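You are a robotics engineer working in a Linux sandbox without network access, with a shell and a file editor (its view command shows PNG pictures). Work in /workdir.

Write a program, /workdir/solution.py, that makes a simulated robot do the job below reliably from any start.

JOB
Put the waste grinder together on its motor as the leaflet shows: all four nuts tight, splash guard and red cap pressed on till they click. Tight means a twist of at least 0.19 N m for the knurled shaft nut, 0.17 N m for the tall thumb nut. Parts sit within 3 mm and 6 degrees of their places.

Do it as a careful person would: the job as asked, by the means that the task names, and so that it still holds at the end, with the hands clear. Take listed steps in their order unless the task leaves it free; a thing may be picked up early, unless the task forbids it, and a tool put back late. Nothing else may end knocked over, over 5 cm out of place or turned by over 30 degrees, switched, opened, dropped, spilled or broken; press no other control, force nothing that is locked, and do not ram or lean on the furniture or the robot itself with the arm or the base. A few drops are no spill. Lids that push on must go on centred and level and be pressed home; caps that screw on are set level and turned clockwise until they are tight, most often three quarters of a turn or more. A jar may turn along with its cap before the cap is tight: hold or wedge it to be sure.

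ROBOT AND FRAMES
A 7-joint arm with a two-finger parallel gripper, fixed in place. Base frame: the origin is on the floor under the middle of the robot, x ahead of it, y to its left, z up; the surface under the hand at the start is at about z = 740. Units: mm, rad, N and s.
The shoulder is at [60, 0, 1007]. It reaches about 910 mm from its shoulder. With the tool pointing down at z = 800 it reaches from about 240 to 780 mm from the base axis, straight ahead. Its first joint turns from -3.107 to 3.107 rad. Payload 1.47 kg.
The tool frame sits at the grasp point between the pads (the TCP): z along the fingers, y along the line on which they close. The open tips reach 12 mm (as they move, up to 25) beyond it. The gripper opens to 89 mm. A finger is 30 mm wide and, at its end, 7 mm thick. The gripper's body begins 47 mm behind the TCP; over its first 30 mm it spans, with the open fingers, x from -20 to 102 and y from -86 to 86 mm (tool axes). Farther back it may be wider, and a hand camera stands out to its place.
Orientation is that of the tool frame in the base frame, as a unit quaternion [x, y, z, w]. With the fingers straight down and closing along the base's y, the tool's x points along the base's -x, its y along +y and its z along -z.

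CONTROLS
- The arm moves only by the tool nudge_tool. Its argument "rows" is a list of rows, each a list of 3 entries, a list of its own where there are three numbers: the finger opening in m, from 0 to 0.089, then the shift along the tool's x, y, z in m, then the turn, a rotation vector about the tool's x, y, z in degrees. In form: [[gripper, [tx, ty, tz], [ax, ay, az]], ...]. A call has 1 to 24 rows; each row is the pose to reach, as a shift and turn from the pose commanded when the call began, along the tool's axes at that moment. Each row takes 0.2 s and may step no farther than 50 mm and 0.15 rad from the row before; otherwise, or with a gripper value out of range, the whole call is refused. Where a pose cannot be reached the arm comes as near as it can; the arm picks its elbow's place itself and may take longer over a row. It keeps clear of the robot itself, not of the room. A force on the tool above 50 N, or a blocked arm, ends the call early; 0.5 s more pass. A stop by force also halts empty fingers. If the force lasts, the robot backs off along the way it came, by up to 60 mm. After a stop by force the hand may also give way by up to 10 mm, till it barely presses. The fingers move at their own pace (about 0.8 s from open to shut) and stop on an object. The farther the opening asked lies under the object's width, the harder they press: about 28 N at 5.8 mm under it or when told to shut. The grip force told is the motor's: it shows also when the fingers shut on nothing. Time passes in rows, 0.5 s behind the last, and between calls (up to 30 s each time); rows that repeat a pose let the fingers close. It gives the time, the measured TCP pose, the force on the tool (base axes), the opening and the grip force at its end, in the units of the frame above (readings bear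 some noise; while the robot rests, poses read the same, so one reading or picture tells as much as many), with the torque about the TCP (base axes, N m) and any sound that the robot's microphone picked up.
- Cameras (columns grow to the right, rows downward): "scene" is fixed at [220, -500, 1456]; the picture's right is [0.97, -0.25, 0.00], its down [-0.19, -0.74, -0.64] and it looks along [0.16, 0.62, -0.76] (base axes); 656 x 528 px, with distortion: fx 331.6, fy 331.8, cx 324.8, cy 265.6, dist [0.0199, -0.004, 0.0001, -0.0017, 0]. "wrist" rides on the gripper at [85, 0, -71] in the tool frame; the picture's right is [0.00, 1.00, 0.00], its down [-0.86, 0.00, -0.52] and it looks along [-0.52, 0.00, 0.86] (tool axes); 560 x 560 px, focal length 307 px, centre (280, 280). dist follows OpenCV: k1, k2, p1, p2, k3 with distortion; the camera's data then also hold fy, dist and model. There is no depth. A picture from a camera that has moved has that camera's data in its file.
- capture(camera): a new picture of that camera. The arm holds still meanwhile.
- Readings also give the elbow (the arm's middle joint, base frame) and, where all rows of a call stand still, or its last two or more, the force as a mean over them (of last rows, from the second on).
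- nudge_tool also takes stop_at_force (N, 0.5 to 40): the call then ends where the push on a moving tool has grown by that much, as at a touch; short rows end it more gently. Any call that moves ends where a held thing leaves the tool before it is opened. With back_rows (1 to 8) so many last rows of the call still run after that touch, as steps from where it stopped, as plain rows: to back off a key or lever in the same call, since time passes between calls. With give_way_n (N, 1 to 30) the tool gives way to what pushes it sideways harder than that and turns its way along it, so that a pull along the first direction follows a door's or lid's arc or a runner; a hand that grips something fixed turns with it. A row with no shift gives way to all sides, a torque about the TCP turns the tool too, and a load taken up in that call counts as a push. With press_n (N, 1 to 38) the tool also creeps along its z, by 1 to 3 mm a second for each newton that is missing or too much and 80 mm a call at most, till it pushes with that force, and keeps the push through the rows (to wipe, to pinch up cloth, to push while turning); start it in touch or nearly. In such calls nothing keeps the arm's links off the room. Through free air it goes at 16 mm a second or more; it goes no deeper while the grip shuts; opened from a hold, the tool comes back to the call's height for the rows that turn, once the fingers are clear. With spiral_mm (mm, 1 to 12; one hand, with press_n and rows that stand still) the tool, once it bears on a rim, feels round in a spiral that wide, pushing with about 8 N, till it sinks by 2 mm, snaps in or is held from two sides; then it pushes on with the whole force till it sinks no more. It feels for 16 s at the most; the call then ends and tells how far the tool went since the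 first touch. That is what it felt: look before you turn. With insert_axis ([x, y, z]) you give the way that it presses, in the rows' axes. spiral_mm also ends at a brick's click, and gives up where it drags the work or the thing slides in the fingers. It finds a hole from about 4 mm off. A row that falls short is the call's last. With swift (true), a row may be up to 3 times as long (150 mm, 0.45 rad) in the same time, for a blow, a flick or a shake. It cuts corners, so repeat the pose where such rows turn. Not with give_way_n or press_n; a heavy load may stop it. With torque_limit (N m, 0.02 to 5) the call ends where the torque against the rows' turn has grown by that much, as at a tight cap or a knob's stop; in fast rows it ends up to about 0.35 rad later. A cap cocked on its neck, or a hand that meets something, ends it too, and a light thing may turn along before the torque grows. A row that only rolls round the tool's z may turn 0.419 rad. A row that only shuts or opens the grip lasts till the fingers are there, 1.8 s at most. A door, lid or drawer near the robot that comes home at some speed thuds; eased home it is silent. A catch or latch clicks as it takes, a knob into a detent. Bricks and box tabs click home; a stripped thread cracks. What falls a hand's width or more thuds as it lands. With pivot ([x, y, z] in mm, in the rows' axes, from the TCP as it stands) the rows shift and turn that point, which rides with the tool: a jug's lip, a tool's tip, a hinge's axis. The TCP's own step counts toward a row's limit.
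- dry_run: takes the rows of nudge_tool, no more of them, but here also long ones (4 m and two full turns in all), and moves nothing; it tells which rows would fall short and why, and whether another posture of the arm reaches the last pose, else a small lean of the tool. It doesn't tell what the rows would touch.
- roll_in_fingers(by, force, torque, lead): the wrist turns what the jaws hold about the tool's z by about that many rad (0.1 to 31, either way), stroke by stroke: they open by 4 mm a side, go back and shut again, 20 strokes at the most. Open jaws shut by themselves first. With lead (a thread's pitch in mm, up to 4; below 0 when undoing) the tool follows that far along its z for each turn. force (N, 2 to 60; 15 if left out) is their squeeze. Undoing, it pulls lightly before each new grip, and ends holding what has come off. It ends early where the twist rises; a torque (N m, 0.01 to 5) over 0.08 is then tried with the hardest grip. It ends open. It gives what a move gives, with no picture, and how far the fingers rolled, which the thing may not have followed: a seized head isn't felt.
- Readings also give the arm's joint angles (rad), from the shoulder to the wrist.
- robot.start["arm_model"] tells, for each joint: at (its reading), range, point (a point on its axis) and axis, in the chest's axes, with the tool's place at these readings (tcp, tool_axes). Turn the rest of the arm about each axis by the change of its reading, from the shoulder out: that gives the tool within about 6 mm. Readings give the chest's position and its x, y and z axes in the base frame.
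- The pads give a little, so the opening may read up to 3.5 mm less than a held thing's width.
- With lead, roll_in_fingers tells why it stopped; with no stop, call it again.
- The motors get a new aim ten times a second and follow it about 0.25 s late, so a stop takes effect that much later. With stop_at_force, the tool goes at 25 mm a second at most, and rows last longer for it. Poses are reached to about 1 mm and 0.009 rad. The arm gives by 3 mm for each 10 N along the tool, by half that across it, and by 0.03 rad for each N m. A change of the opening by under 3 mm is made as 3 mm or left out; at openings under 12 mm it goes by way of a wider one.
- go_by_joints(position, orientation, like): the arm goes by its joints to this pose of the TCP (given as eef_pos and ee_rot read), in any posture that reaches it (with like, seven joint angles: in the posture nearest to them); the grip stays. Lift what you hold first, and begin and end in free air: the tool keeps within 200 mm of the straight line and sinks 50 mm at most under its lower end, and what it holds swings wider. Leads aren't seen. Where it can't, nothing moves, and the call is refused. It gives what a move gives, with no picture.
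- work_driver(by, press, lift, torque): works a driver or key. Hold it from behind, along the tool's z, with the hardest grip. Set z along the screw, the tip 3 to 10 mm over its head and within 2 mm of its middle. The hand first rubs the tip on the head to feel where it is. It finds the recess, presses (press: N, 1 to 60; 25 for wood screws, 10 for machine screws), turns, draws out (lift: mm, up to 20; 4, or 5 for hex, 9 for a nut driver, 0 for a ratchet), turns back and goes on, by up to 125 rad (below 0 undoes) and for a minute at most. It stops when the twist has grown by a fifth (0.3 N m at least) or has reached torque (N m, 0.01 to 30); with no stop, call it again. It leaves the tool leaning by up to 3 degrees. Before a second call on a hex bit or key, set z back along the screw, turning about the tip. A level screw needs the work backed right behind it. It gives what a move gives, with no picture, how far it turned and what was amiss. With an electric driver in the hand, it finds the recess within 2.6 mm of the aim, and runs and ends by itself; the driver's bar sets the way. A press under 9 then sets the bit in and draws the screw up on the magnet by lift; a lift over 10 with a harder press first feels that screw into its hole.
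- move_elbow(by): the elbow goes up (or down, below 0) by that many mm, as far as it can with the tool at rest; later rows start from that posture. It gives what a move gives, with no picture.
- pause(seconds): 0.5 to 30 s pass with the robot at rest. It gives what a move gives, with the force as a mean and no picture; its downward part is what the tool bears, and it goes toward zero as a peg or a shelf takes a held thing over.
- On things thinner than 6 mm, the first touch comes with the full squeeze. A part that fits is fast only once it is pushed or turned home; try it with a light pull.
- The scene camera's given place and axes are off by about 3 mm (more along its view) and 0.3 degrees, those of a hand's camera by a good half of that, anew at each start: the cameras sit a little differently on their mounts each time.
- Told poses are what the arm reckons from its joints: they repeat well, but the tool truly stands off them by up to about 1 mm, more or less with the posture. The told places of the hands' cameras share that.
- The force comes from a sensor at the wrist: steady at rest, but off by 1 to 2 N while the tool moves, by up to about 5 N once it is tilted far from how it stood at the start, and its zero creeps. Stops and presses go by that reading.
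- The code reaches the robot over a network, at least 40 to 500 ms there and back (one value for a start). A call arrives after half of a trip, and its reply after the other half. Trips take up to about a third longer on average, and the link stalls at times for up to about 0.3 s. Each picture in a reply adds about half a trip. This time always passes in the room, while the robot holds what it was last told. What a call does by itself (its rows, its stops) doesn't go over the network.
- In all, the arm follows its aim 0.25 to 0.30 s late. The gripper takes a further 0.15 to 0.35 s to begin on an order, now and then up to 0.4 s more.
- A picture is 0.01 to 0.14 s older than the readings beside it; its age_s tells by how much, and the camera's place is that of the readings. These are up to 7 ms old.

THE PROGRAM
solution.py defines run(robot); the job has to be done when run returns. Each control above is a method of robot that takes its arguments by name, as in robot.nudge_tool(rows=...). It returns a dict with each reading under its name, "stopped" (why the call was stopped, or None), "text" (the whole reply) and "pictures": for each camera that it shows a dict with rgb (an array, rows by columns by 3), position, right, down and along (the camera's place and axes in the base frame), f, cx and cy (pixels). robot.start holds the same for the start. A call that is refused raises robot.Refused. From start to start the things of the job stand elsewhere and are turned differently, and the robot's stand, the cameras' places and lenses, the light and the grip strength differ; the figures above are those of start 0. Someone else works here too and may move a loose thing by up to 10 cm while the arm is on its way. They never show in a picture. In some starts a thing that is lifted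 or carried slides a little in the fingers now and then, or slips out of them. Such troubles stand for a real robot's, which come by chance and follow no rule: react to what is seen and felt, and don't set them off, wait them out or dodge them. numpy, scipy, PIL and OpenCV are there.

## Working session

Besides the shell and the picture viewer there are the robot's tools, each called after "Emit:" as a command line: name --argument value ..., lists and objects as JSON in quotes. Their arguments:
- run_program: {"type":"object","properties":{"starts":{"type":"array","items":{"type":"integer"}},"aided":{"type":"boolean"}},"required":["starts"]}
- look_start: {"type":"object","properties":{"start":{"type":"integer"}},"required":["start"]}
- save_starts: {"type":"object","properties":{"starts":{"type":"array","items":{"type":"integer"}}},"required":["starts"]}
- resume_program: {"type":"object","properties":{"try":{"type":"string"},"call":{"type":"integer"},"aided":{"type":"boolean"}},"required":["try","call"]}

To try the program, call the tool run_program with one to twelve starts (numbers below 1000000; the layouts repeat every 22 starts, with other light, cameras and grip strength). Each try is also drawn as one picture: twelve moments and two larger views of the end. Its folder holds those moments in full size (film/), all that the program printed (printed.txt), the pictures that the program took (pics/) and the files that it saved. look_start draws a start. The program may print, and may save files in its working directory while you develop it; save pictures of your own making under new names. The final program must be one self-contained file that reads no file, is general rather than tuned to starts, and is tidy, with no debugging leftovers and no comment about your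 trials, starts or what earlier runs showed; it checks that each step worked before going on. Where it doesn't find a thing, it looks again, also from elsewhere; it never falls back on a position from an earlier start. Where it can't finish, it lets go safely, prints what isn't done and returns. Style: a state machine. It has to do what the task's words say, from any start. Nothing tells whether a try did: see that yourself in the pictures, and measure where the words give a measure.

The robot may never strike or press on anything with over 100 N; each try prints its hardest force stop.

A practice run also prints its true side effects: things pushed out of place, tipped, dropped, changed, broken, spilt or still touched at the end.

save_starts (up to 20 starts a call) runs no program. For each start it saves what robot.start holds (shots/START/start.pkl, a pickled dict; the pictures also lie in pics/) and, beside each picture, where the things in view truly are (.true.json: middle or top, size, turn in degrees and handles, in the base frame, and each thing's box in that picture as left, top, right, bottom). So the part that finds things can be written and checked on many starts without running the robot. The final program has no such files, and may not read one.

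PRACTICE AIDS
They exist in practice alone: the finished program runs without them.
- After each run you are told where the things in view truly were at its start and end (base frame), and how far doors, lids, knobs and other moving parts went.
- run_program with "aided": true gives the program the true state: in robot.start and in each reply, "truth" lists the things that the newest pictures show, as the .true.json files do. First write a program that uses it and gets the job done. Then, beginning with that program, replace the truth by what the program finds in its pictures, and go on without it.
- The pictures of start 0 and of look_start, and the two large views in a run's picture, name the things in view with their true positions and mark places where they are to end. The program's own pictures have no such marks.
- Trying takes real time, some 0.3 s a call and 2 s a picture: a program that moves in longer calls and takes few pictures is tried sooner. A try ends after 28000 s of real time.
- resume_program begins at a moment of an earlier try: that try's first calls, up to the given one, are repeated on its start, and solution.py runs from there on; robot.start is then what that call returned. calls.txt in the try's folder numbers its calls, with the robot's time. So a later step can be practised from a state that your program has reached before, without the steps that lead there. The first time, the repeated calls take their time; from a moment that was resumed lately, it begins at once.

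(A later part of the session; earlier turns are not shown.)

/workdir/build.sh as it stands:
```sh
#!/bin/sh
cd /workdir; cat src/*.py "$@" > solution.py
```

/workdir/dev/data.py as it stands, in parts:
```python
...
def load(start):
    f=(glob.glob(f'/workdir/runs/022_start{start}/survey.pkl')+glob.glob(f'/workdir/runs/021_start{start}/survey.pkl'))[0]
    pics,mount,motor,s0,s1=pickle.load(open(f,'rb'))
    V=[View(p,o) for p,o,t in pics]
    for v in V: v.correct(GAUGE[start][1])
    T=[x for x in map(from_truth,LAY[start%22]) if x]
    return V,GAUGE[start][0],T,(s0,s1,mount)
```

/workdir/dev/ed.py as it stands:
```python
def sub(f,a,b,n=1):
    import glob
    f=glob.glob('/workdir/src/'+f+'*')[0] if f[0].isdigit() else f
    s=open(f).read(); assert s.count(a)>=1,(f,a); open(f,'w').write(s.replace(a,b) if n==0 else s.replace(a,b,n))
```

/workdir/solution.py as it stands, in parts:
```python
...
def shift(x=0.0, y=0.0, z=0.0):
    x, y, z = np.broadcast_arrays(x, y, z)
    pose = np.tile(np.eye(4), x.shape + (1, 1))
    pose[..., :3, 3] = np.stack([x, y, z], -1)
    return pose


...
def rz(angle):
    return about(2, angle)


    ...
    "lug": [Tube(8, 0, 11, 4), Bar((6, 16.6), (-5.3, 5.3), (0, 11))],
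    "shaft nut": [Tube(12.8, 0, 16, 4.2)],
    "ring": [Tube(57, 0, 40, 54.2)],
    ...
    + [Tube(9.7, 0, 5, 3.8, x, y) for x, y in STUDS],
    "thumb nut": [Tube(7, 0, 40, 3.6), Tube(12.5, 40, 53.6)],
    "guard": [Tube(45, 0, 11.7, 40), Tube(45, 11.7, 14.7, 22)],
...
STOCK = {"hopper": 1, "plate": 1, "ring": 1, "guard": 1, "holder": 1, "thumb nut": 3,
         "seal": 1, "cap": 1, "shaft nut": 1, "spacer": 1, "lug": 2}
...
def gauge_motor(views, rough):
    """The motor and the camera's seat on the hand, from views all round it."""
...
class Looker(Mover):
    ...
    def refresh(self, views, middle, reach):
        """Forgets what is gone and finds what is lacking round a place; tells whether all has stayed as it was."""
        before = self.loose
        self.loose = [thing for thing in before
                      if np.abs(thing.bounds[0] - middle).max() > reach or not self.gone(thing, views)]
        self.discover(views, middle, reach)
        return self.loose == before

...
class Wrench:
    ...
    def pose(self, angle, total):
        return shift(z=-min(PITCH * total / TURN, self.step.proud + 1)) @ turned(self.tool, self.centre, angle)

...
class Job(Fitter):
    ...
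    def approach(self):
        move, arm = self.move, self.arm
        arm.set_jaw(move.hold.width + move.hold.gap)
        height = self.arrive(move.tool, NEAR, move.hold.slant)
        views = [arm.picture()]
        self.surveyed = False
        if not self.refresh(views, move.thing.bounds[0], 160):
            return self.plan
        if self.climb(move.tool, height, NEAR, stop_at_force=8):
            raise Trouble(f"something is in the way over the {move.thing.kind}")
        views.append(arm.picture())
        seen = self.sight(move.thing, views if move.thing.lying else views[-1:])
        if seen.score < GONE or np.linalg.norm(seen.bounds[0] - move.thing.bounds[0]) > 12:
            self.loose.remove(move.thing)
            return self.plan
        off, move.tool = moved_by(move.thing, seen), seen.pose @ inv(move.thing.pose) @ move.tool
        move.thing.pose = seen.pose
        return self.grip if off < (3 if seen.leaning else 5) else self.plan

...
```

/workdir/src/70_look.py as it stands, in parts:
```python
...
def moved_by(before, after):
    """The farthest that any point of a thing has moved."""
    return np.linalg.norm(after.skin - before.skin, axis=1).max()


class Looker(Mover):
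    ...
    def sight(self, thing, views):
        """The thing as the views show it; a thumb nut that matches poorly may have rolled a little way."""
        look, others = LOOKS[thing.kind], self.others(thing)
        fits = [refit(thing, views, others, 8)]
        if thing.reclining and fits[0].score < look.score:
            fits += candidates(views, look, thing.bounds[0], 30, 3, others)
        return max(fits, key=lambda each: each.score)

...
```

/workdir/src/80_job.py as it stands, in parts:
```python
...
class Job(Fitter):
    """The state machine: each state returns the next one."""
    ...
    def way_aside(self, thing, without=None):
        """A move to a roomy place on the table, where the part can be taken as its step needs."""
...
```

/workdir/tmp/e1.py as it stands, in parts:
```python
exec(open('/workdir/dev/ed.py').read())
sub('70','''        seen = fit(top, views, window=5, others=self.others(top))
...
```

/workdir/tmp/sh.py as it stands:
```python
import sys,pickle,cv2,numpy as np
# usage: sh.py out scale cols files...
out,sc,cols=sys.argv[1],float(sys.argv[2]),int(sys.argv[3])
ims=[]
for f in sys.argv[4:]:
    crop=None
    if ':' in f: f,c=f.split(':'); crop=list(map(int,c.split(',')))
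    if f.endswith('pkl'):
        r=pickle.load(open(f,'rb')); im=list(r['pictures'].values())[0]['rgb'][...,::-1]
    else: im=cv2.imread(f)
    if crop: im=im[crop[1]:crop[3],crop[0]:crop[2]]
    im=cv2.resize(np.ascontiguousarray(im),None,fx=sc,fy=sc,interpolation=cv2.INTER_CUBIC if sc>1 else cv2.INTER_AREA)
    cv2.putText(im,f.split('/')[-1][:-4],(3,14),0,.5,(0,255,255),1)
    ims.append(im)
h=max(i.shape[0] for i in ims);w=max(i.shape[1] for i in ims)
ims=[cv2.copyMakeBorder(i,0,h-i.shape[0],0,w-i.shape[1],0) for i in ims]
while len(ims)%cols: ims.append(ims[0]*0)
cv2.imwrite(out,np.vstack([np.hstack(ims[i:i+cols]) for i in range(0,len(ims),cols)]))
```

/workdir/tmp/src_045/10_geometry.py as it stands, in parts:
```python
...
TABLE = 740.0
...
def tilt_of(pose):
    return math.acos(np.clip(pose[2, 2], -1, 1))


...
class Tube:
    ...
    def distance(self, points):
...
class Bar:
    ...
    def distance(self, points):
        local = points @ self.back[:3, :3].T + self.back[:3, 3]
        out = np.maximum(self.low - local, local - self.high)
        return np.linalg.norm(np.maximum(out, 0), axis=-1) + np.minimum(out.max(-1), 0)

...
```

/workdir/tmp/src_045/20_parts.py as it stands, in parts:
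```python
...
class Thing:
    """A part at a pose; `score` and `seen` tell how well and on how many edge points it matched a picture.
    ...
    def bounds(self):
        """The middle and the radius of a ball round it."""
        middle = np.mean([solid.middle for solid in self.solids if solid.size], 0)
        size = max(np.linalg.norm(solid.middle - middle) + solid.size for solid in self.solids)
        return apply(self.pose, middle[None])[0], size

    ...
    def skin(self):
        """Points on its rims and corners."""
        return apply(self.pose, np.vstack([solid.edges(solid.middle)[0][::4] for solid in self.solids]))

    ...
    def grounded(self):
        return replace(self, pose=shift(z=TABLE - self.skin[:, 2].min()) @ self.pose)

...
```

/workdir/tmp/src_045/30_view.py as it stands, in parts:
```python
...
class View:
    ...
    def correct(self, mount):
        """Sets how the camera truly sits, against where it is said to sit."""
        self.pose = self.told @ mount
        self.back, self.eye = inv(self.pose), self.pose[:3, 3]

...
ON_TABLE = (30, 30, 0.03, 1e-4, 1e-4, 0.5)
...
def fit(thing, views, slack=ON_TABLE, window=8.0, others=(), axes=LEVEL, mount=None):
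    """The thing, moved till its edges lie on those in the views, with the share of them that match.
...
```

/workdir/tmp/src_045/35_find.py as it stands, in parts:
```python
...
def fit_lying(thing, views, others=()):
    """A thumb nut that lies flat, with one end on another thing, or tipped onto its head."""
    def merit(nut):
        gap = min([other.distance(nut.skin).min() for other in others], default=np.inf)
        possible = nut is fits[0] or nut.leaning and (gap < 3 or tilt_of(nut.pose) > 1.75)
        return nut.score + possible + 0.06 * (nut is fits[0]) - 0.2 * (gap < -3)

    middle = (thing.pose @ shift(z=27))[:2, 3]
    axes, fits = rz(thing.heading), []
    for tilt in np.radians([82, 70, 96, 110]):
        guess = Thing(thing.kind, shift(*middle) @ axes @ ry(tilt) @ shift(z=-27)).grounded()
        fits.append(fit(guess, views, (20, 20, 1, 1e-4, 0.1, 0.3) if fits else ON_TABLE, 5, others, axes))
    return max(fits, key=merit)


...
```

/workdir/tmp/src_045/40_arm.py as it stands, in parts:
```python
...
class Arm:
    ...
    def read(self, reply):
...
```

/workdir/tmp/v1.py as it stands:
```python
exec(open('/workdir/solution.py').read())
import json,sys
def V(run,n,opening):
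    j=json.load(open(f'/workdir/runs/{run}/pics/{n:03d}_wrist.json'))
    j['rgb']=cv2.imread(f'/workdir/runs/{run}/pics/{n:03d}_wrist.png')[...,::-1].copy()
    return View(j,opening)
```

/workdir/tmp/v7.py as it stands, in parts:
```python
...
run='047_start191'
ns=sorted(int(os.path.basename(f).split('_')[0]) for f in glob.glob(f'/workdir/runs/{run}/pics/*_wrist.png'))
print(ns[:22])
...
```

```bash
cd /workdir && cat > tmp/v8.py <<'E'
exec(open('/workdir/tmp/v1.py').read())
import pickle
np.set_printoptions(precision=2,suppress=True,linewidth=170)
run='047_start191'
loose,room,mp,mount=pickle.load(open('/workdir/tmp/s191.pkl','rb'))
class R: start=dict(eef_pos=[0,0,0],ee_rot=[0,1,0,0],contact_force=[0,0,0],moment=[0,0,0],opening=80,grasp_force=0,stopped=None,**{'joint angles':[0]*7})
J=Job(R); J.bench=mp; J.room=[Thing(*x) for x in room]; J.built=[Thing('motor',mp)]; J.loose=[Thing(*x) for x in loose]
nut=J.loose[5]; start=nut.pose
def show(n,t): print(n,t.bounds[0].round(1),round(t.score,2),round(math.degrees(tilt_of(t.pose)),1),round(math.degrees(t.heading),1),t.leaning,'low',round(t.skin[:,2].min()-TABLE,1),'holder gap',J.loose[4].distance(t.skin).min().round(1))
if __name__=='__main__':
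  for seq in ([(47,52),(55,60)],[(658,660),(664,666),(670,672),(677,679)],[(702,704),(708,711)]):
    nut.pose=start
    for pair in seq:
        vs=[V(run,n,36) for n in pair]
        for v in vs: v.correct(mount)
        s=J.sight(nut,vs); show(pair,s); print('   off',moved_by(nut,s).round(1), 'eye',vs[1].eye.round(), 'singles',[(round(x.score,2),round(math.degrees(tilt_of(x.pose))),x.bounds[0].round(1)) for x in (J.sight(nut,[v]) for v in vs)])
        nut.pose=s.pose
        m=J.way_aside(nut); print('   plan',m and (round(m.cost,1),m.hold.bite,m.hold.roll,m.hold.width,m.tool[:3,3].round()))
E
time python3 tmp/v8.py; P=runs/047_start191/pics; python3 tmp/sh.py tmp/a.png 0.6 4 $P/{047,052,055,060,658,660,664,666,670,672,677,679}_wrist.png
```

```text
(47, 52) [ 136.2 -442.9  752.9] 0.79 98.6 124.5 True low -1.8 holder gap 2.1
   off 4.4 eye [  52. -358. 1004.] singles [(0.0, 96, array([ 135.4, -439.9,  753.8])), (0.79, 99, array([ 136.2, -442.9,  752.9]))]
   plan (np.float64(5.3), 5, 0, 25, array([ 127., -429.,  773.]))
(55, 60) [ 137.4 -444.1  751.3] 0.73 98.8 124.6 True low -3.4 holder gap 0.4
   off 2.4 eye [ 326. -363. 1013.] singles [(0.73, 99, array([ 137.4, -444.1,  751.3])), (0.0, 96, array([ 136.2, -442.8,  753.8]))]
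   plan None
(658, 660) [ 135.9 -442.1  756.2] 0.56 111.8 125.7 True low -2.2 holder gap 1.0
   off 12.2 eye [ 168. -491.  891.] singles [(0.74, 89, array([ 135.2, -441.6,  754.2])), (0.75, 96, array([ 135.6, -441.6,  752.1]))]
   plan (np.float64(5.7), 5, 0, 25, array([ 127., -429.,  773.]))
(664, 666) [ 135.5 -442.8  754.2] 0.69 96.4 124.4 True low 0.2 holder gap 2.5
   off 11.3 eye [ 125. -425.  920.] singles [(0.9, 93, array([ 136. , -443.3,  753.4])), (0.69, 107, array([ 136. , -443.5,  754. ]))]
   plan (np.float64(3.3), 5, 0, 25, array([ 126., -429.,  775.]))
(670, 672) [ 135.7 -441.7  753.8] 0.64 104.2 125.0 True low -2.5 holder gap 2.4
   off 4.8 eye [ 169. -493.  896.] singles [(0.75, 88, array([ 135. , -441.4,  753.8])), (0.73, 96, array([ 135.7, -441.5,  751.9]))]
   plan None
(677, 679) [ 136.3 -443.4  755.2] 0.75 96.7 124.6 True low 1.1 holder gap 2.1
   off 5.1 eye [ 111. -404.  917.] singles [(0.93, 97, array([ 136.2, -443.8,  753.7])), (0.8, 98, array([ 136. , -442.5,  753.3]))]
   plan (np.float64(2.7), 5, 0, 25, array([ 127., -430.,  776.]))
(702, 704) [ 134.1 -440.8  753.8] 0.76 95.9 113.8 True low 0.1 holder gap -1.3
   off 8.3 eye [ 547. -300. 1132.] singles [(0.76, 96, array([ 134.1, -440.8,  753.8])), (0.0, 96, array([ 135.4, -439.9,  753.8]))]
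   plan (np.float64(3.5), 5, -0.26, 25, array([ 122., -428.,  774.]))
(708, 711) [ 134.  -441.7  750.9] 0.51 99.0 115.7 True low -3.9 holder gap -1.6
   off 4.4 eye [ 167. -487.  898.] singles [(0.72, 82, array([ 133.8, -440. ,  751.6])), (0.46, 100, array([ 134. , -441.8,  751.2]))]
   plan None
real	0m18.767s
user	0m28.804s
sys	0m0.917s
```

View /workdir/tmp/a.png

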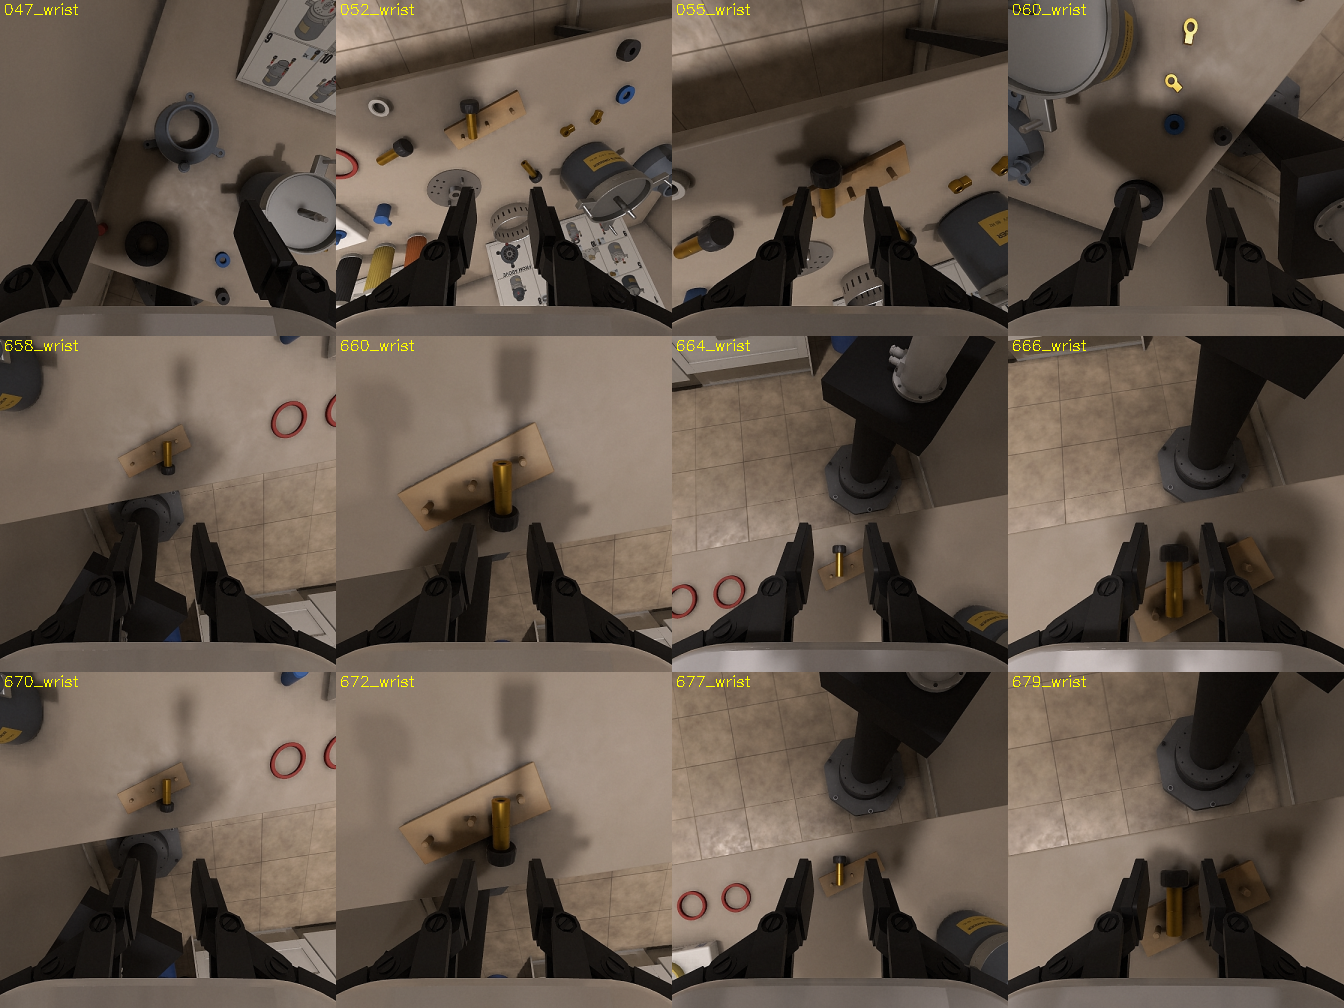

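```bash
cd /workdir && cp -r src tmp/src_047 && cat > tmp/e2.py <<'E'
exec(open('/workdir/dev/ed.py').read())
sub('35','''        fits.append(fit(guess, views, (20, 20, 1, 1e-4, 0.1, 0.3) if fits else ON_TABLE, 5, others, axes))
''','''        nut = fit(guess, views, (20, 20, 1, 1e-4, 0.1, 0.3) if fits else ON_TABLE, 5, others, axes)
        sunk = nut.skin[:, 2].min() < TABLE - 0.7
        fits.append(fit(nut.grounded(), views, window=3, others=others) if fits and sunk else nut)
''')
E
python3 tmp/e2.py && ./build.sh && sed -i 's/\[(47,52),(55,60)\]/[(52,55)]/; s/,\[(702,704),(708,711)\]/,[(708,711),(736,738),(742,745),(749,751)],[(775,778),(782,784),(788,790)]/; s/; print(.   off.*$/; print("   off",moved_by(nut,s).round(1))/' tmp/v8.py && time python3 tmp/v8.py; P=runs/047_start193/pics; python3 tmp/sh.py tmp/a.png 0.5 5 $P/{263,276,283,317,327,350,371,408,421,450,483,512,533,606,642}_wrist.png
```

```text
(52, 55) [ 135.6 -442.4  754.6] 0.65 98.5 124.4 True low -0.0 holder gap 2.8
   off 3.8
   plan (np.float64(3.2), 5, 0, 25, array([ 126., -429.,  775.]))
(658, 660) [ 135.4 -441.4  753. ] 0.66 93.7 124.7 True low -0.0 holder gap -0.3
   off 2.7
   plan (np.float64(2.7), 5, -0.26, 25, array([ 121., -431.,  774.]))
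(664, 666) [ 135.5 -442.8  754.2] 0.69 96.4 124.4 True low 0.2 holder gap 2.5
   off 3.2
   plan (np.float64(3.3), 5, 0, 25, array([ 126., -429.,  775.]))
(670, 672) [ 135.4 -441.4  753. ] 0.64 93.6 125.0 True low -0.0 holder gap -0.3
   off 3.3
   plan (np.float64(2.8), 5, -0.26, 25, array([ 121., -431.,  774.]))
(677, 679) [ 136.3 -443.2  756. ] 0.75 96.7 124.4 True low 2.0 holder gap 2.1
   off 5.3
   plan (np.float64(2.2), 5, 0, 25, array([ 127., -430.,  776.]))
(708, 711) [ 135.3 -441.4  752.9] 0.69 93.1 124.9 True low -0.0 holder gap -0.8
   off 3.0
   plan (np.float64(2.6), 5, -0.26, 25, array([ 121., -431.,  774.]))
(736, 738) [ 135.5 -441.3  753.2] 0.66 94.1 124.6 True low -0.0 holder gap 0.1
   off 0.9
   plan (np.float64(2.9), 5, -0.26, 25, array([ 121., -431.,  774.]))
(742, 745) [ 135.6 -442.8  756. ] 0.71 89.5 124.5 True low 3.6 holder gap 0.2
   off 5.0
   plan (np.float64(-0.5), 5, 0, 25, array([ 126., -429.,  778.]))
(749, 751) [ 135.3 -441.4  753. ] 0.67 93.6 124.2 True low -0.0 holder gap -0.3
   off 5.0
   plan (np.float64(2.7), 5, -0.26, 25, array([ 121., -431.,  774.]))
(775, 778) [ 135.5 -441.4  753.8] 0.75 93.0 125.5 True low 1.0 holder gap 0.0
   off 2.3
   plan (np.float64(2.5), 5, 0, 25, array([ 126., -428.,  775.]))
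(782, 784) [ 135.3 -441.   753. ] 0.67 93.4 124.5 True low -0.0 holder gap -0.6
   off 1.3
   plan (np.float64(2.7), 5, -0.26, 25, array([ 121., -431.,  774.]))
(788, 790) [ 135.6 -440.3  755.8] 0.75 93.7 124.8 True low 2.8 holder gap 2.5
   off 3.2
   plan (np.float64(1.2), 5, 0, 25, array([ 126., -427.,  777.]))
real	0m54.516s
user	1m28.758s
sys	0m3.198s
```

View /workdir/tmp/a.png

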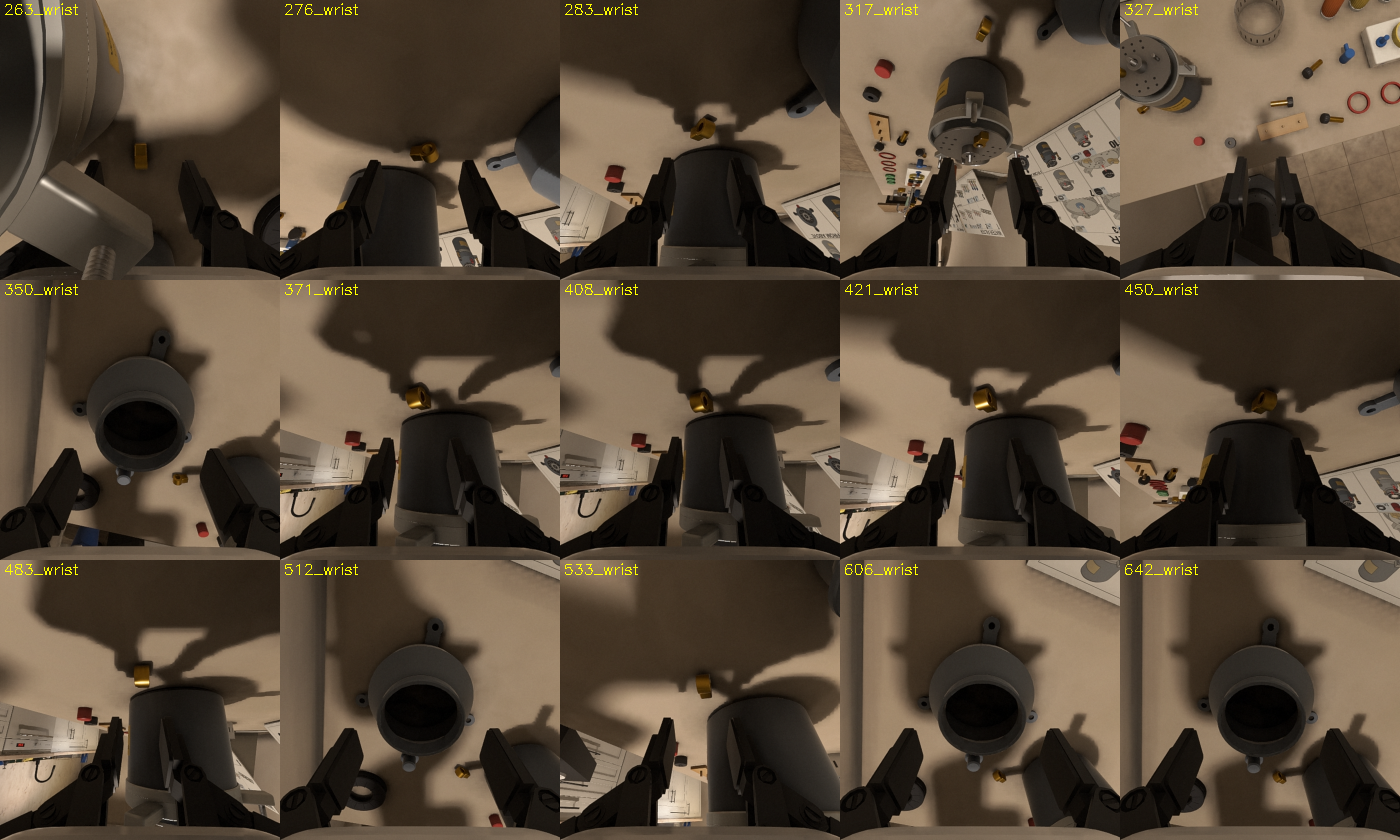

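```bash
cd /workdir && cat > tmp/e3.py <<'E'
exec(open('/workdir/dev/ed.py').read())
sub('35','''        sunk = nut.skin[:, 2].min() < TABLE - 0.7
        fits.append(fit(nut.grounded(), views, window=3, others=others) if fits and sunk else nut)
''','''        adrift = fits and abs(nut.skin[:, 2].min() - TABLE) > 0.7
        fits.append(fit(nut.grounded(), views, window=3, others=others) if adrift else nut)
''')
sub('80','''off < (3 if seen.leaning else 5)''','''off < (min(2 + self.tries, 6) if seen.leaning else 5)''')
E
python3 tmp/e3.py && ./build.sh && cat > tmp/v9.py <<'E'
import sys
ver,run,bench,yaw,truth=sys.argv[1],sys.argv[2],eval(sys.argv[3]),float(sys.argv[4]),eval(sys.argv[5])
exec(open('/workdir/tmp/v1.py').read().replace('/workdir/solution.py',ver))
import glob,os
cv2.setNumThreads(1)
np.set_printoptions(precision=1,suppress=True,linewidth=170)
ns=sorted(int(os.path.basename(f).split('_')[0]) for f in glob.glob(f'/workdir/runs/{run}/pics/*_wrist.png'))
motor,mount=gauge_motor([V(run,n,89) for n in ns[5:8]],shift(*bench,TABLE)@rz(math.radians(yaw)))
vs=[V(run,n,89) for n in ns[8:17]]
for v in vs: v.correct(mount)
class R: start=dict(eef_pos=[0,0,0],ee_rot=[0,1,0,0],contact_force=[0,0,0],moment=[0,0,0],opening=80,grasp_force=0,stopped=None,**{'joint angles':[0]*7})
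J=Job(R); J.bench=motor.pose; J.room=[Thing('room',motor.pose)]; J.built=[motor]
for k in ('hopper','plate','ring','guard','seal','cap','shaft nut','spacer'): STOCK.pop(k)
J.refresh(vs,(J.bench@shift(30,-30))[:3,3],440)
d=lambda t:f"{(t.pose@shift(z=26.8))[:3,3]} tilt {math.degrees(tilt_of(t.pose)):.0f} sc {t.score:.2f} lean {t.leaning}"
nuts=[t for t in J.loose if t.kind=='thumb nut']
print(ver[-12:],run,'truth',truth,'|',' ; '.join(map(d,nuts)))
nut=min(nuts,key=lambda t:np.linalg.norm(t.bounds[0]-truth))
near=[V(run,n,36) for n in ns[17:19]]
for v in near: v.correct(mount)
s=J.sight(nut,near); print('    near',d(s),'off',round(moved_by(nut,s),1)); nut.pose=s.pose
m=J.way_aside(nut); print('    plan',m and round(m.cost,1))
E
export OMP_NUM_THREADS=1 OPENBLAS_NUM_THREADS=1
for v in /workdir/tmp/solution_047.py /workdir/solution.py; do ( timeout 170 python3 tmp/v9.py $v 047_start202 "(493,250)" 0 "(374,216,760)"; timeout 170 python3 tmp/v9.py $v 045_start189 "(384,384)" 45 "(417,139,755)";  timeout 170 python3 tmp/v9.py $v 045_start169 "(419.5,-420)" -45 "(139,-447,755)" ) > tmp/o_$(basename $v).txt 2>&1 & done; wait; cat tmp/o_solution_047.py.txt tmp/o_solution.py.txt; sed -i 's/^        m=J.way_aside.*$//' tmp/v8.py; python3 tmp/v8.py | paste - -
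```

```text
Traceback (most recent call last):
  File "/workdir/tmp/v9.py", line 14, in <module>
    J.refresh(vs,(J.bench@shift(30,-30))[:3,3],440)
    ~~~~~~~~~^^^^^^^^^^^^^^^^^^^^^^^^^^^^^^^^^^^^^^
  File "<string>", line 1429, in refresh
  File "<string>", line 1399, in discover
  File "<string>", line 734, in candidates
  File "<string>", line 733, in <genexpr>
  File "<string>", line 604, in seeds
IndexError: list index out of range
Traceback (most recent call last):
  File "/workdir/tmp/v9.py", line 14, in <module>
    J.refresh(vs,(J.bench@shift(30,-30))[:3,3],440)
    ~~~~~~~~~^^^^^^^^^^^^^^^^^^^^^^^^^^^^^^^^^^^^^^
  File "<string>", line 1429, in refresh
  File "<string>", line 1399, in discover
  File "<string>", line 734, in candidates
  File "<string>", line 733, in <genexpr>
  File "<string>", line 604, in seeds
IndexError: list index out of range
Traceback (most recent call last):
  File "/workdir/tmp/v9.py", line 14, in <module>
    J.refresh(vs,(J.bench@shift(30,-30))[:3,3],440)
    ~~~~~~~~~^^^^^^^^^^^^^^^^^^^^^^^^^^^^^^^^^^^^^^
  File "<string>", line 1429, in refresh
  File "<string>", line 1399, in discover
  File "<string>", line 734, in candidates
  File "<string>", line 733, in <genexpr>
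  File "<string>", line 604, in seeds
IndexError: list index out of range
Traceback (most recent call last):
  File "/workdir/tmp/v9.py", line 14, in <module>
    J.refresh(vs,(J.bench@shift(30,-30))[:3,3],440)
    ~~~~~~~~~^^^^^^^^^^^^^^^^^^^^^^^^^^^^^^^^^^^^^^
  File "<string>", line 1431, in refresh
  File "<string>", line 1401, in discover
  File "<string>", line 736, in candidates
  File "<string>", line 735, in <genexpr>
  File "<string>", line 604, in seeds
IndexError: list index out of range
Traceback (most recent call last):
  File "/workdir/tmp/v9.py", line 14, in <module>
    J.refresh(vs,(J.bench@shift(30,-30))[:3,3],440)
    ~~~~~~~~~^^^^^^^^^^^^^^^^^^^^^^^^^^^^^^^^^^^^^^
  File "<string>", line 1431, in refresh
  File "<string>", line 1401, in discover
  File "<string>", line 736, in candidates
  File "<string>", line 735, in <genexpr>
  File "<string>", line 604, in seeds
IndexError: list index out of range
Traceback (most recent call last):
  File "/workdir/tmp/v9.py", line 14, in <module>
    J.refresh(vs,(J.bench@shift(30,-30))[:3,3],440)
    ~~~~~~~~~^^^^^^^^^^^^^^^^^^^^^^^^^^^^^^^^^^^^^^
  File "<string>", line 1431, in refresh
  File "<string>", line 1401, in discover
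  File "<string>", line 736, in candidates
  File "<string>", line 735, in <genexpr>
  File "<string>", line 604, in seeds
IndexError: list index out of range
(52, 55) [ 135.6 -442.4  754.6] 0.65 98.5 124.4 True low -0.0 holder gap 2.8	   off 3.8
(658, 660) [ 135.4 -441.4  753. ] 0.66 93.7 124.7 True low -0.0 holder gap -0.3	   off 2.7
(664, 666) [ 135.5 -442.8  754.2] 0.69 96.4 124.4 True low 0.2 holder gap 2.5	   off 3.2
(670, 672) [ 135.4 -441.4  753. ] 0.64 93.6 125.0 True low -0.0 holder gap -0.3	   off 3.3
(677, 679) [ 136.5 -443.3  754.1] 0.73 96.7 123.9 True low -0.0 holder gap 1.8	   off 3.8
(708, 711) [ 135.3 -441.4  752.9] 0.69 93.1 124.9 True low -0.0 holder gap -0.8	   off 3.0
(736, 738) [ 135.5 -441.3  753.2] 0.66 94.1 124.6 True low -0.0 holder gap 0.1	   off 0.9
(742, 745) [ 135.6 -442.8  753.6] 0.71 95.3 124.2 True low 0.0 holder gap 1.2	   off 2.0
(749, 751) [ 135.3 -441.4  753. ] 0.67 93.6 124.2 True low -0.0 holder gap -0.4	   off 2.2
(775, 778) [ 135.6 -441.1  752.8] 0.74 93.0 125.5 True low 0.0 holder gap -0.9	   off 2.9
(782, 784) [ 135.3 -441.   753. ] 0.67 93.4 124.6 True low -0.0 holder gap -0.5	   off 0.9
(788, 790) [ 135.9 -440.1  753.6] 0.68 95.2 122.8 True low 0.0 holder gap 1.1	   off 1.9
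```

```bash
cd /workdir && sed -i 's/^glob_dummy//; s/^import glob,os$/import glob,os; run=sys.argv[2]/' tmp/v9.py && export OMP_NUM_THREADS=1 OPENBLAS_NUM_THREADS=1
for v in /workdir/tmp/solution_047.py /workdir/solution.py; do ( timeout 100 python3 tmp/v9.py $v 047_start202 "(493,250)" 0 "(374,216,760)"; timeout 100 python3 tmp/v9.py $v 045_start189 "(384,384)" 45 "(417,139,755)";  timeout 100 python3 tmp/v9.py $v 045_start169 "(419.5,-420)" -45 "(139,-447,755)"; timeout 100 python3 tmp/v9.py $v 046_start180 "(493,250)" 0 "(374,216,760)" ) > tmp/o_$(basename $v).txt 2>&1 & done; wait; cat tmp/o_solution_047.py.txt tmp/o_solution.py.txt | cut -c1-260
```

```text
ution_047.py 047_start202 truth (374, 216, 760) | [348.2 289.6 750.7] tilt 82 sc 0.62 lean False ; [479.5 -63.  750.7] tilt 82 sc 0.62 lean False ; [372.6 217.4 759.7] tilt 105 sc 0.59 lean True
    near [373.6 218.3 755.6] tilt 108 sc 0.65 lean True off 5.6
    plan 7.8
ution_047.py 045_start189 truth (417, 139, 755) | [415.4 138.1 756.1] tilt 71 sc 0.70 lean True ; [644.7 161.5 750.7] tilt 82 sc 0.67 lean False ; [308.6 179.3 750.7] tilt 82 sc 0.66 lean False
    near [415.8 137.4 752.6] tilt 71 sc 0.70 lean True off 3.9
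    plan -0.3
ution_047.py 045_start169 truth (139, -447, 755) | [ 139.6 -445.8  754.1] tilt 95 sc 0.73 lean True ; [ 299.9 -485.   750.7] tilt 82 sc 0.72 lean False ; [  67.8 -549.2  750.7] tilt 82 sc 0.65 lean False
    near [ 138.6 -446.5  751.3] tilt 95 sc 0.70 lean True off 3.3
    plan 8.8
ution_047.py 046_start180 truth (374, 216, 760) | [348.6 288.2 750.7] tilt 82 sc 0.63 lean False ; [372.8 215.7 758.9] tilt 106 sc 0.58 lean True ; [479.5 -64.9 750.7] tilt 82 sc 0.58 lean False
    near [373.9 216.3 758.3] tilt 110 sc 0.60 lean True off 2.8
    plan 1.6
/solution.py 047_start202 truth (374, 216, 760) | [348.2 289.6 750.7] tilt 82 sc 0.62 lean False ; [479.5 -63.  750.7] tilt 82 sc 0.62 lean False ; [371.6 219.5 750.7] tilt 82 sc 0.52 lean False
    near [373.4 217.3 759.7] tilt 108 sc 0.59 lean True off 22.2
    plan -0.1
/solution.py 045_start189 truth (417, 139, 755) | [415.  137.9 755.3] tilt 71 sc 0.69 lean True ; [644.7 161.5 750.7] tilt 82 sc 0.67 lean False ; [308.6 179.3 750.7] tilt 82 sc 0.66 lean False
    near [416.1 138.5 755.6] tilt 70 sc 0.65 lean True off 1.6
    plan -1.3
/solution.py 045_start169 truth (139, -447, 755) | [ 139.6 -445.8  754.1] tilt 95 sc 0.73 lean True ; [ 299.9 -485.   750.7] tilt 82 sc 0.72 lean False ; [  67.8 -549.2  750.7] tilt 82 sc 0.65 lean False
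    near [ 138.9 -447.2  754.1] tilt 95 sc 0.64 lean True off 1.9
    plan -1.6
/solution.py 046_start180 truth (374, 216, 760) | [348.6 288.2 750.7] tilt 82 sc 0.63 lean False ; [372.8 215.7 758.9] tilt 106 sc 0.58 lean True ; [479.5 -64.9 750.7] tilt 82 sc 0.58 lean False
    near [373.7 216.  760.2] tilt 110 sc 0.59 lean True off 3.7
    plan 1.2
```

```bash
cd /workdir && diff tmp/solution_047.py solution.py; wc -l solution.py; awk 'length>120' solution.py | wc -l; cat build.sh
```

```text
662c662,664
<         fits.append(fit(guess, views, (20, 20, 1, 1e-4, 0.1, 0.3) if fits else ON_TABLE, 5, others, axes))
---
>         nut = fit(guess, views, (20, 20, 1, 1e-4, 0.1, 0.3) if fits else ON_TABLE, 5, others, axes)
>         adrift = fits and abs(nut.skin[:, 2].min() - TABLE) > 0.7
>         fits.append(fit(nut.grounded(), views, window=3, others=others) if adrift else nut)
1808c1810
<         return self.grip if off < (3 if seen.leaning else 5) else self.plan
---
>         return self.grip if off < (min(2 + self.tries, 6) if seen.leaning else 5) else self.plan
1970 solution.py
0
#!/bin/sh
cd /workdir; cat src/*.py "$@" > solution.py
```

```bash
cd /workdir && sed -n 640,760p solution.py; grep -n "leaning\|\.score" solution.py
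```

```text
    around = hoop(size + 8, TABLE) + middle * [1, 1, 0]
    for points, limits in paints:
        pairs = [(view.colour(apply(thing.pose, points)), view.colour(around)) for view in views]
        ratios = [own - table for own, table in pairs if own is not None and table is not None]
        low, high = np.transpose(limits)
        votes = [np.all((low < tint) & (tint < high)) for tint in (np.r_[r.mean(), -np.diff(r)] for r in ratios)]
        if not votes or np.mean(votes) < 0.3:
            return False
    return True


def fit_lying(thing, views, others=()):
    """A thumb nut that lies flat, with one end on another thing, or tipped onto its head."""
    def merit(nut):
        gap = min([other.distance(nut.skin).min() for other in others], default=np.inf)
        possible = nut is fits[0] or nut.leaning and (gap < 3 or tilt_of(nut.pose) > 1.75)
        return nut.score + possible + 0.06 * (nut is fits[0]) - 0.2 * (gap < -3)

    middle = (thing.pose @ shift(z=27))[:2, 3]
    axes, fits = rz(thing.heading), []
    for tilt in np.radians([82, 70, 96, 110]):
        guess = Thing(thing.kind, shift(*middle) @ axes @ ry(tilt) @ shift(z=-27)).grounded()
        nut = fit(guess, views, (20, 20, 1, 1e-4, 0.1, 0.3) if fits else ON_TABLE, 5, others, axes)
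        adrift = fits and abs(nut.skin[:, 2].min() - TABLE) > 0.7
        fits.append(fit(nut.grounded(), views, window=3, others=others) if adrift else nut)
    return max(fits, key=merit)


def respin(thing, views, others):
    """The thing, fitted at the turn about its axis that suits the views best."""
    pose = likeliest(views, thing.kind, thing.pose @ rz(np.radians(np.arange(-90, 90, 2))))
    return fit(Thing(thing.kind, pose), views, window=3, others=others)


def on_brass(pose, views, reach, swing):
    """A lug's pose, shifted within `reach` and turned within `swing` till it covers the most brass in the views."""
    tail = np.array([(x, y, 0) for x in (9.5, 12.5, 15.6) for y in (-4.3, 4.3)])
    points = np.vstack([face + [0, 0, z] for face in (hoop(7, 0), tail) for z in (1, 10)])
    steps = np.linspace(-1, 1, 13)
    x, y, turn = (each.ravel() for each in np.meshgrid(reach * steps, reach * steps, swing * np.linspace(-1, 1, 25)))
    poses = pose @ shift(x, y) @ rz(turn)
    placed = apply(poses, points)
    brass = sum(view.sample(view.yellowness, view.project(placed)).sum(1) for view in views)
    return poses[brass.argmax()]


def refit(thing, views, others=(), window=5):
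    """The thing, fitted anew on what it rests on."""
    if thing.reclining:
        return fit_lying(thing, views, others)
    fits = [fit(Thing(thing.kind, thing.pose), views, window=window, others=others)]
    if thing.kind == "lug" and not thing.lying:
        rough = on_brass(thing.pose, views, 12, math.pi)
        for pose in (rough, rough @ shift(9) @ rz(math.pi)):
            fits.append(fit(Thing(thing.kind, on_brass(pose, views, 3, 0.4)), views, window=4, others=others))
    if thing.kind in ("motor", "plate", "hopper"):
        fits.append(respin(fits[0], views, others))
    return max(fits, key=lambda each: each.score)


def fit_around(thing, views, others, reach):
    """The thing, fitted from where it was and from places round that."""
    poses = [thing.pose, *shift(*hoop(reach, 0)[::2].T) @ thing.pose]
    return max((refit(Thing(thing.kind, pose), views, others, 8) for pose in poses), key=lambda each: each.score)


def fit_rest(thing, views, others):
    """A part that has dropped or tipped, the way that it has come to rest."""
    fits = [fit_around(thing, views, others, 6)]
    if thing.kind in ROLLERS:
        foot = shift(*thing.bounds[0][:2], TABLE)
        sides = foot @ rz(thing.heading + circle(16)[np.r_[-3:5]]) @ tipped(thing.kind, TURN / 4)
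        fits += [refit(Thing(thing.kind, pose), views, others, 8) for pose in (foot, *sides)]
    seen = max(fits, key=lambda each: each.score)
    if seen.kind not in MOUTHS or seen.kind == "lug" and seen.lying:
        return seen
    return max(seen, seen.upended(), key=lambda end: mouth_shade(end, views))


def mouth_shade(thing, views):
    """How much darker the underside is in its mouth than round it; undecided if no view shows that face."""
    shades = []
    for view in views:
        pixels = view.project(apply(thing.pose, np.vstack([hoop(radius, 0) for radius in MOUTHS[thing.kind]])))
        if unit(apply(inv(thing.pose), view.eye[None])[0])[2] < -0.3 and view.sample(view.free, pixels).all():
            inner, outer = np.log(view.sample(view.smooth, pixels).mean(1) + 3).reshape(2, -1)
            shades.append(np.mean(outer - inner))
    return np.mean(shades or [UNDECIDED])


def candidates(views, look, middle, reach, count, others=(), allowed=lambda thing: True):
    """The things that match at the look's best seeds that have its colours."""
    def likely(thing):
        return allowed(thing) and painted(thing, views, look.paints)

    guesses, found = (Thing(look.kind, pose) for pose in seeds(views, look, middle, reach, others)), []
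    for thing in islice(filter(likely, guesses), count):
        if len(look.spins) > 1:
            pose = fit(thing, views, (9, 9, 0.03, 1e-4, 1e-4, 1e-4), 3, others).pose
            thing.pose = likeliest(views, look.kind, pose @ rz(look.spins))
        found.append(refit(thing, views, others, 3))
    return [thing for thing in found if thing.score > look.score]


def find_leaflet(views, bench):
    x, y, yaw = (each.ravel() for each in np.meshgrid(
        np.arange(160, 270, 4.0), np.arange(-170, 130, 4.0), np.radians(np.arange(-7, 7.1, 1))))
    pose = likeliest(views, "leaflet", bench @ shift(x, y) @ rz(yaw), np.array([-1e4, 0, 1e4]))
    return fit(Thing("leaflet", pose), views, window=4)


def gauge_motor(views, rough):
    """The motor and the camera's seat on the hand, from views all round it."""
    rims = [pose for view in views for pose in islice(seeds([view], LOOKS["motor"], rough[:3, 3], 25), 1)]
    centred = shift(*np.mean([pose - rough for pose in rims or [rough]], 0)[:3, 3]) @ rough
    fits = []
    for turn in EARS:
        motor, mount = Thing("motor", centred @ rz(turn)), np.eye(4)
        for window in (12, 6, 3):
            motor = fit(motor, views, window=window, mount=mount)
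        fits.append((motor, mount))
107:    """The tool with its camera toward `heading`, and its fingers leaning that way from straight down."""
295:    def leaning(self):
490:    moved.score = float(np.mean(weights * np.exp(-0.5 * (misses / 0.8) ** 2)))
655:        possible = nut is fits[0] or nut.leaning and (gap < 3 or tilt_of(nut.pose) > 1.75)
656:        return nut.score + possible + 0.06 * (nut is fits[0]) - 0.2 * (gap < -3)
697:    return max(fits, key=lambda each: each.score)
703:    return max((refit(Thing(thing.kind, pose), views, others, 8) for pose in poses), key=lambda each: each.score)
713:    seen = max(fits, key=lambda each: each.score)
741:    return [thing for thing in found if thing.score > look.score]
761:    return max(fits, key=lambda each: each[0].score)
1033:    """Tool poses that take the thing, upright or leaning on a corner of the pads."""
1184:    `heading` is the handiest turn; a part that is left overturned needs room for a leaning hand instead.
1354:            self.place_motor(max(found, key=lambda each: each.score).pose)
1366:        if motor.score > FOUND:
1369:        return motor.score > FOUND
1406:                found += [each for each in stood if each.score > FOUND and painted(each, views, NUT_PAINTS)]
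1408:            found += [each for each in strays if each.score > min(FOUND, LOOKS[kind].score)]
1409:            for thing in sorted(found, key=lambda each: -each.score):
1424:        return shown and (seen.score < GONE or np.linalg.norm(seen.bounds[0] - thing.bounds[0]) > 9)
1438:        if thing.reclining and fits[0].score < look.score:
1440:        return max(fits, key=lambda each: each.score)
1461:        if seen.score < FOUND:
1463:            seen = max(fits, key=lambda each: each.score)
1464:        if seen.score > FOUND and moved_by(top, seen) > 4:
1466:        return seen.score > GONE
1474:        seen = max(fits, key=lambda each: each.score)
1479:            if seen.score < FOUND or moved_by(base, seen) < 1.5:
1482:        elif seen.score < GONE:
1497:        if seen.score < GONE + 0.08:
1500:            seen = max(seen, look(), key=lambda each: each.score)
1732:        self.move = (cheapest(self.way_aside(thing) for thing in self.loose if thing.leaning)
1781:        self.loose += [seen] * (seen.score > GONE + 0.12)
1805:        if seen.score < GONE or np.linalg.norm(seen.bounds[0] - move.thing.bounds[0]) > 12:
1810:        return self.grip if off < (min(2 + self.tries, 6) if seen.leaning else 5) else self.plan
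1911:        if seen.score < GONE:
```

```bash
cd /workdir && ls -d */ | head -20; nproc; d=$(ls -dt tries/* 2>/dev/null | head -26); for x in $d; do echo "$x $(stat -c '%w | %y' $x | sed 's/\.[0-9]* +0000//g')"; done
```

```text
dev/
pics/
runs/
shots/
src/
start0/
tmp/
2
```

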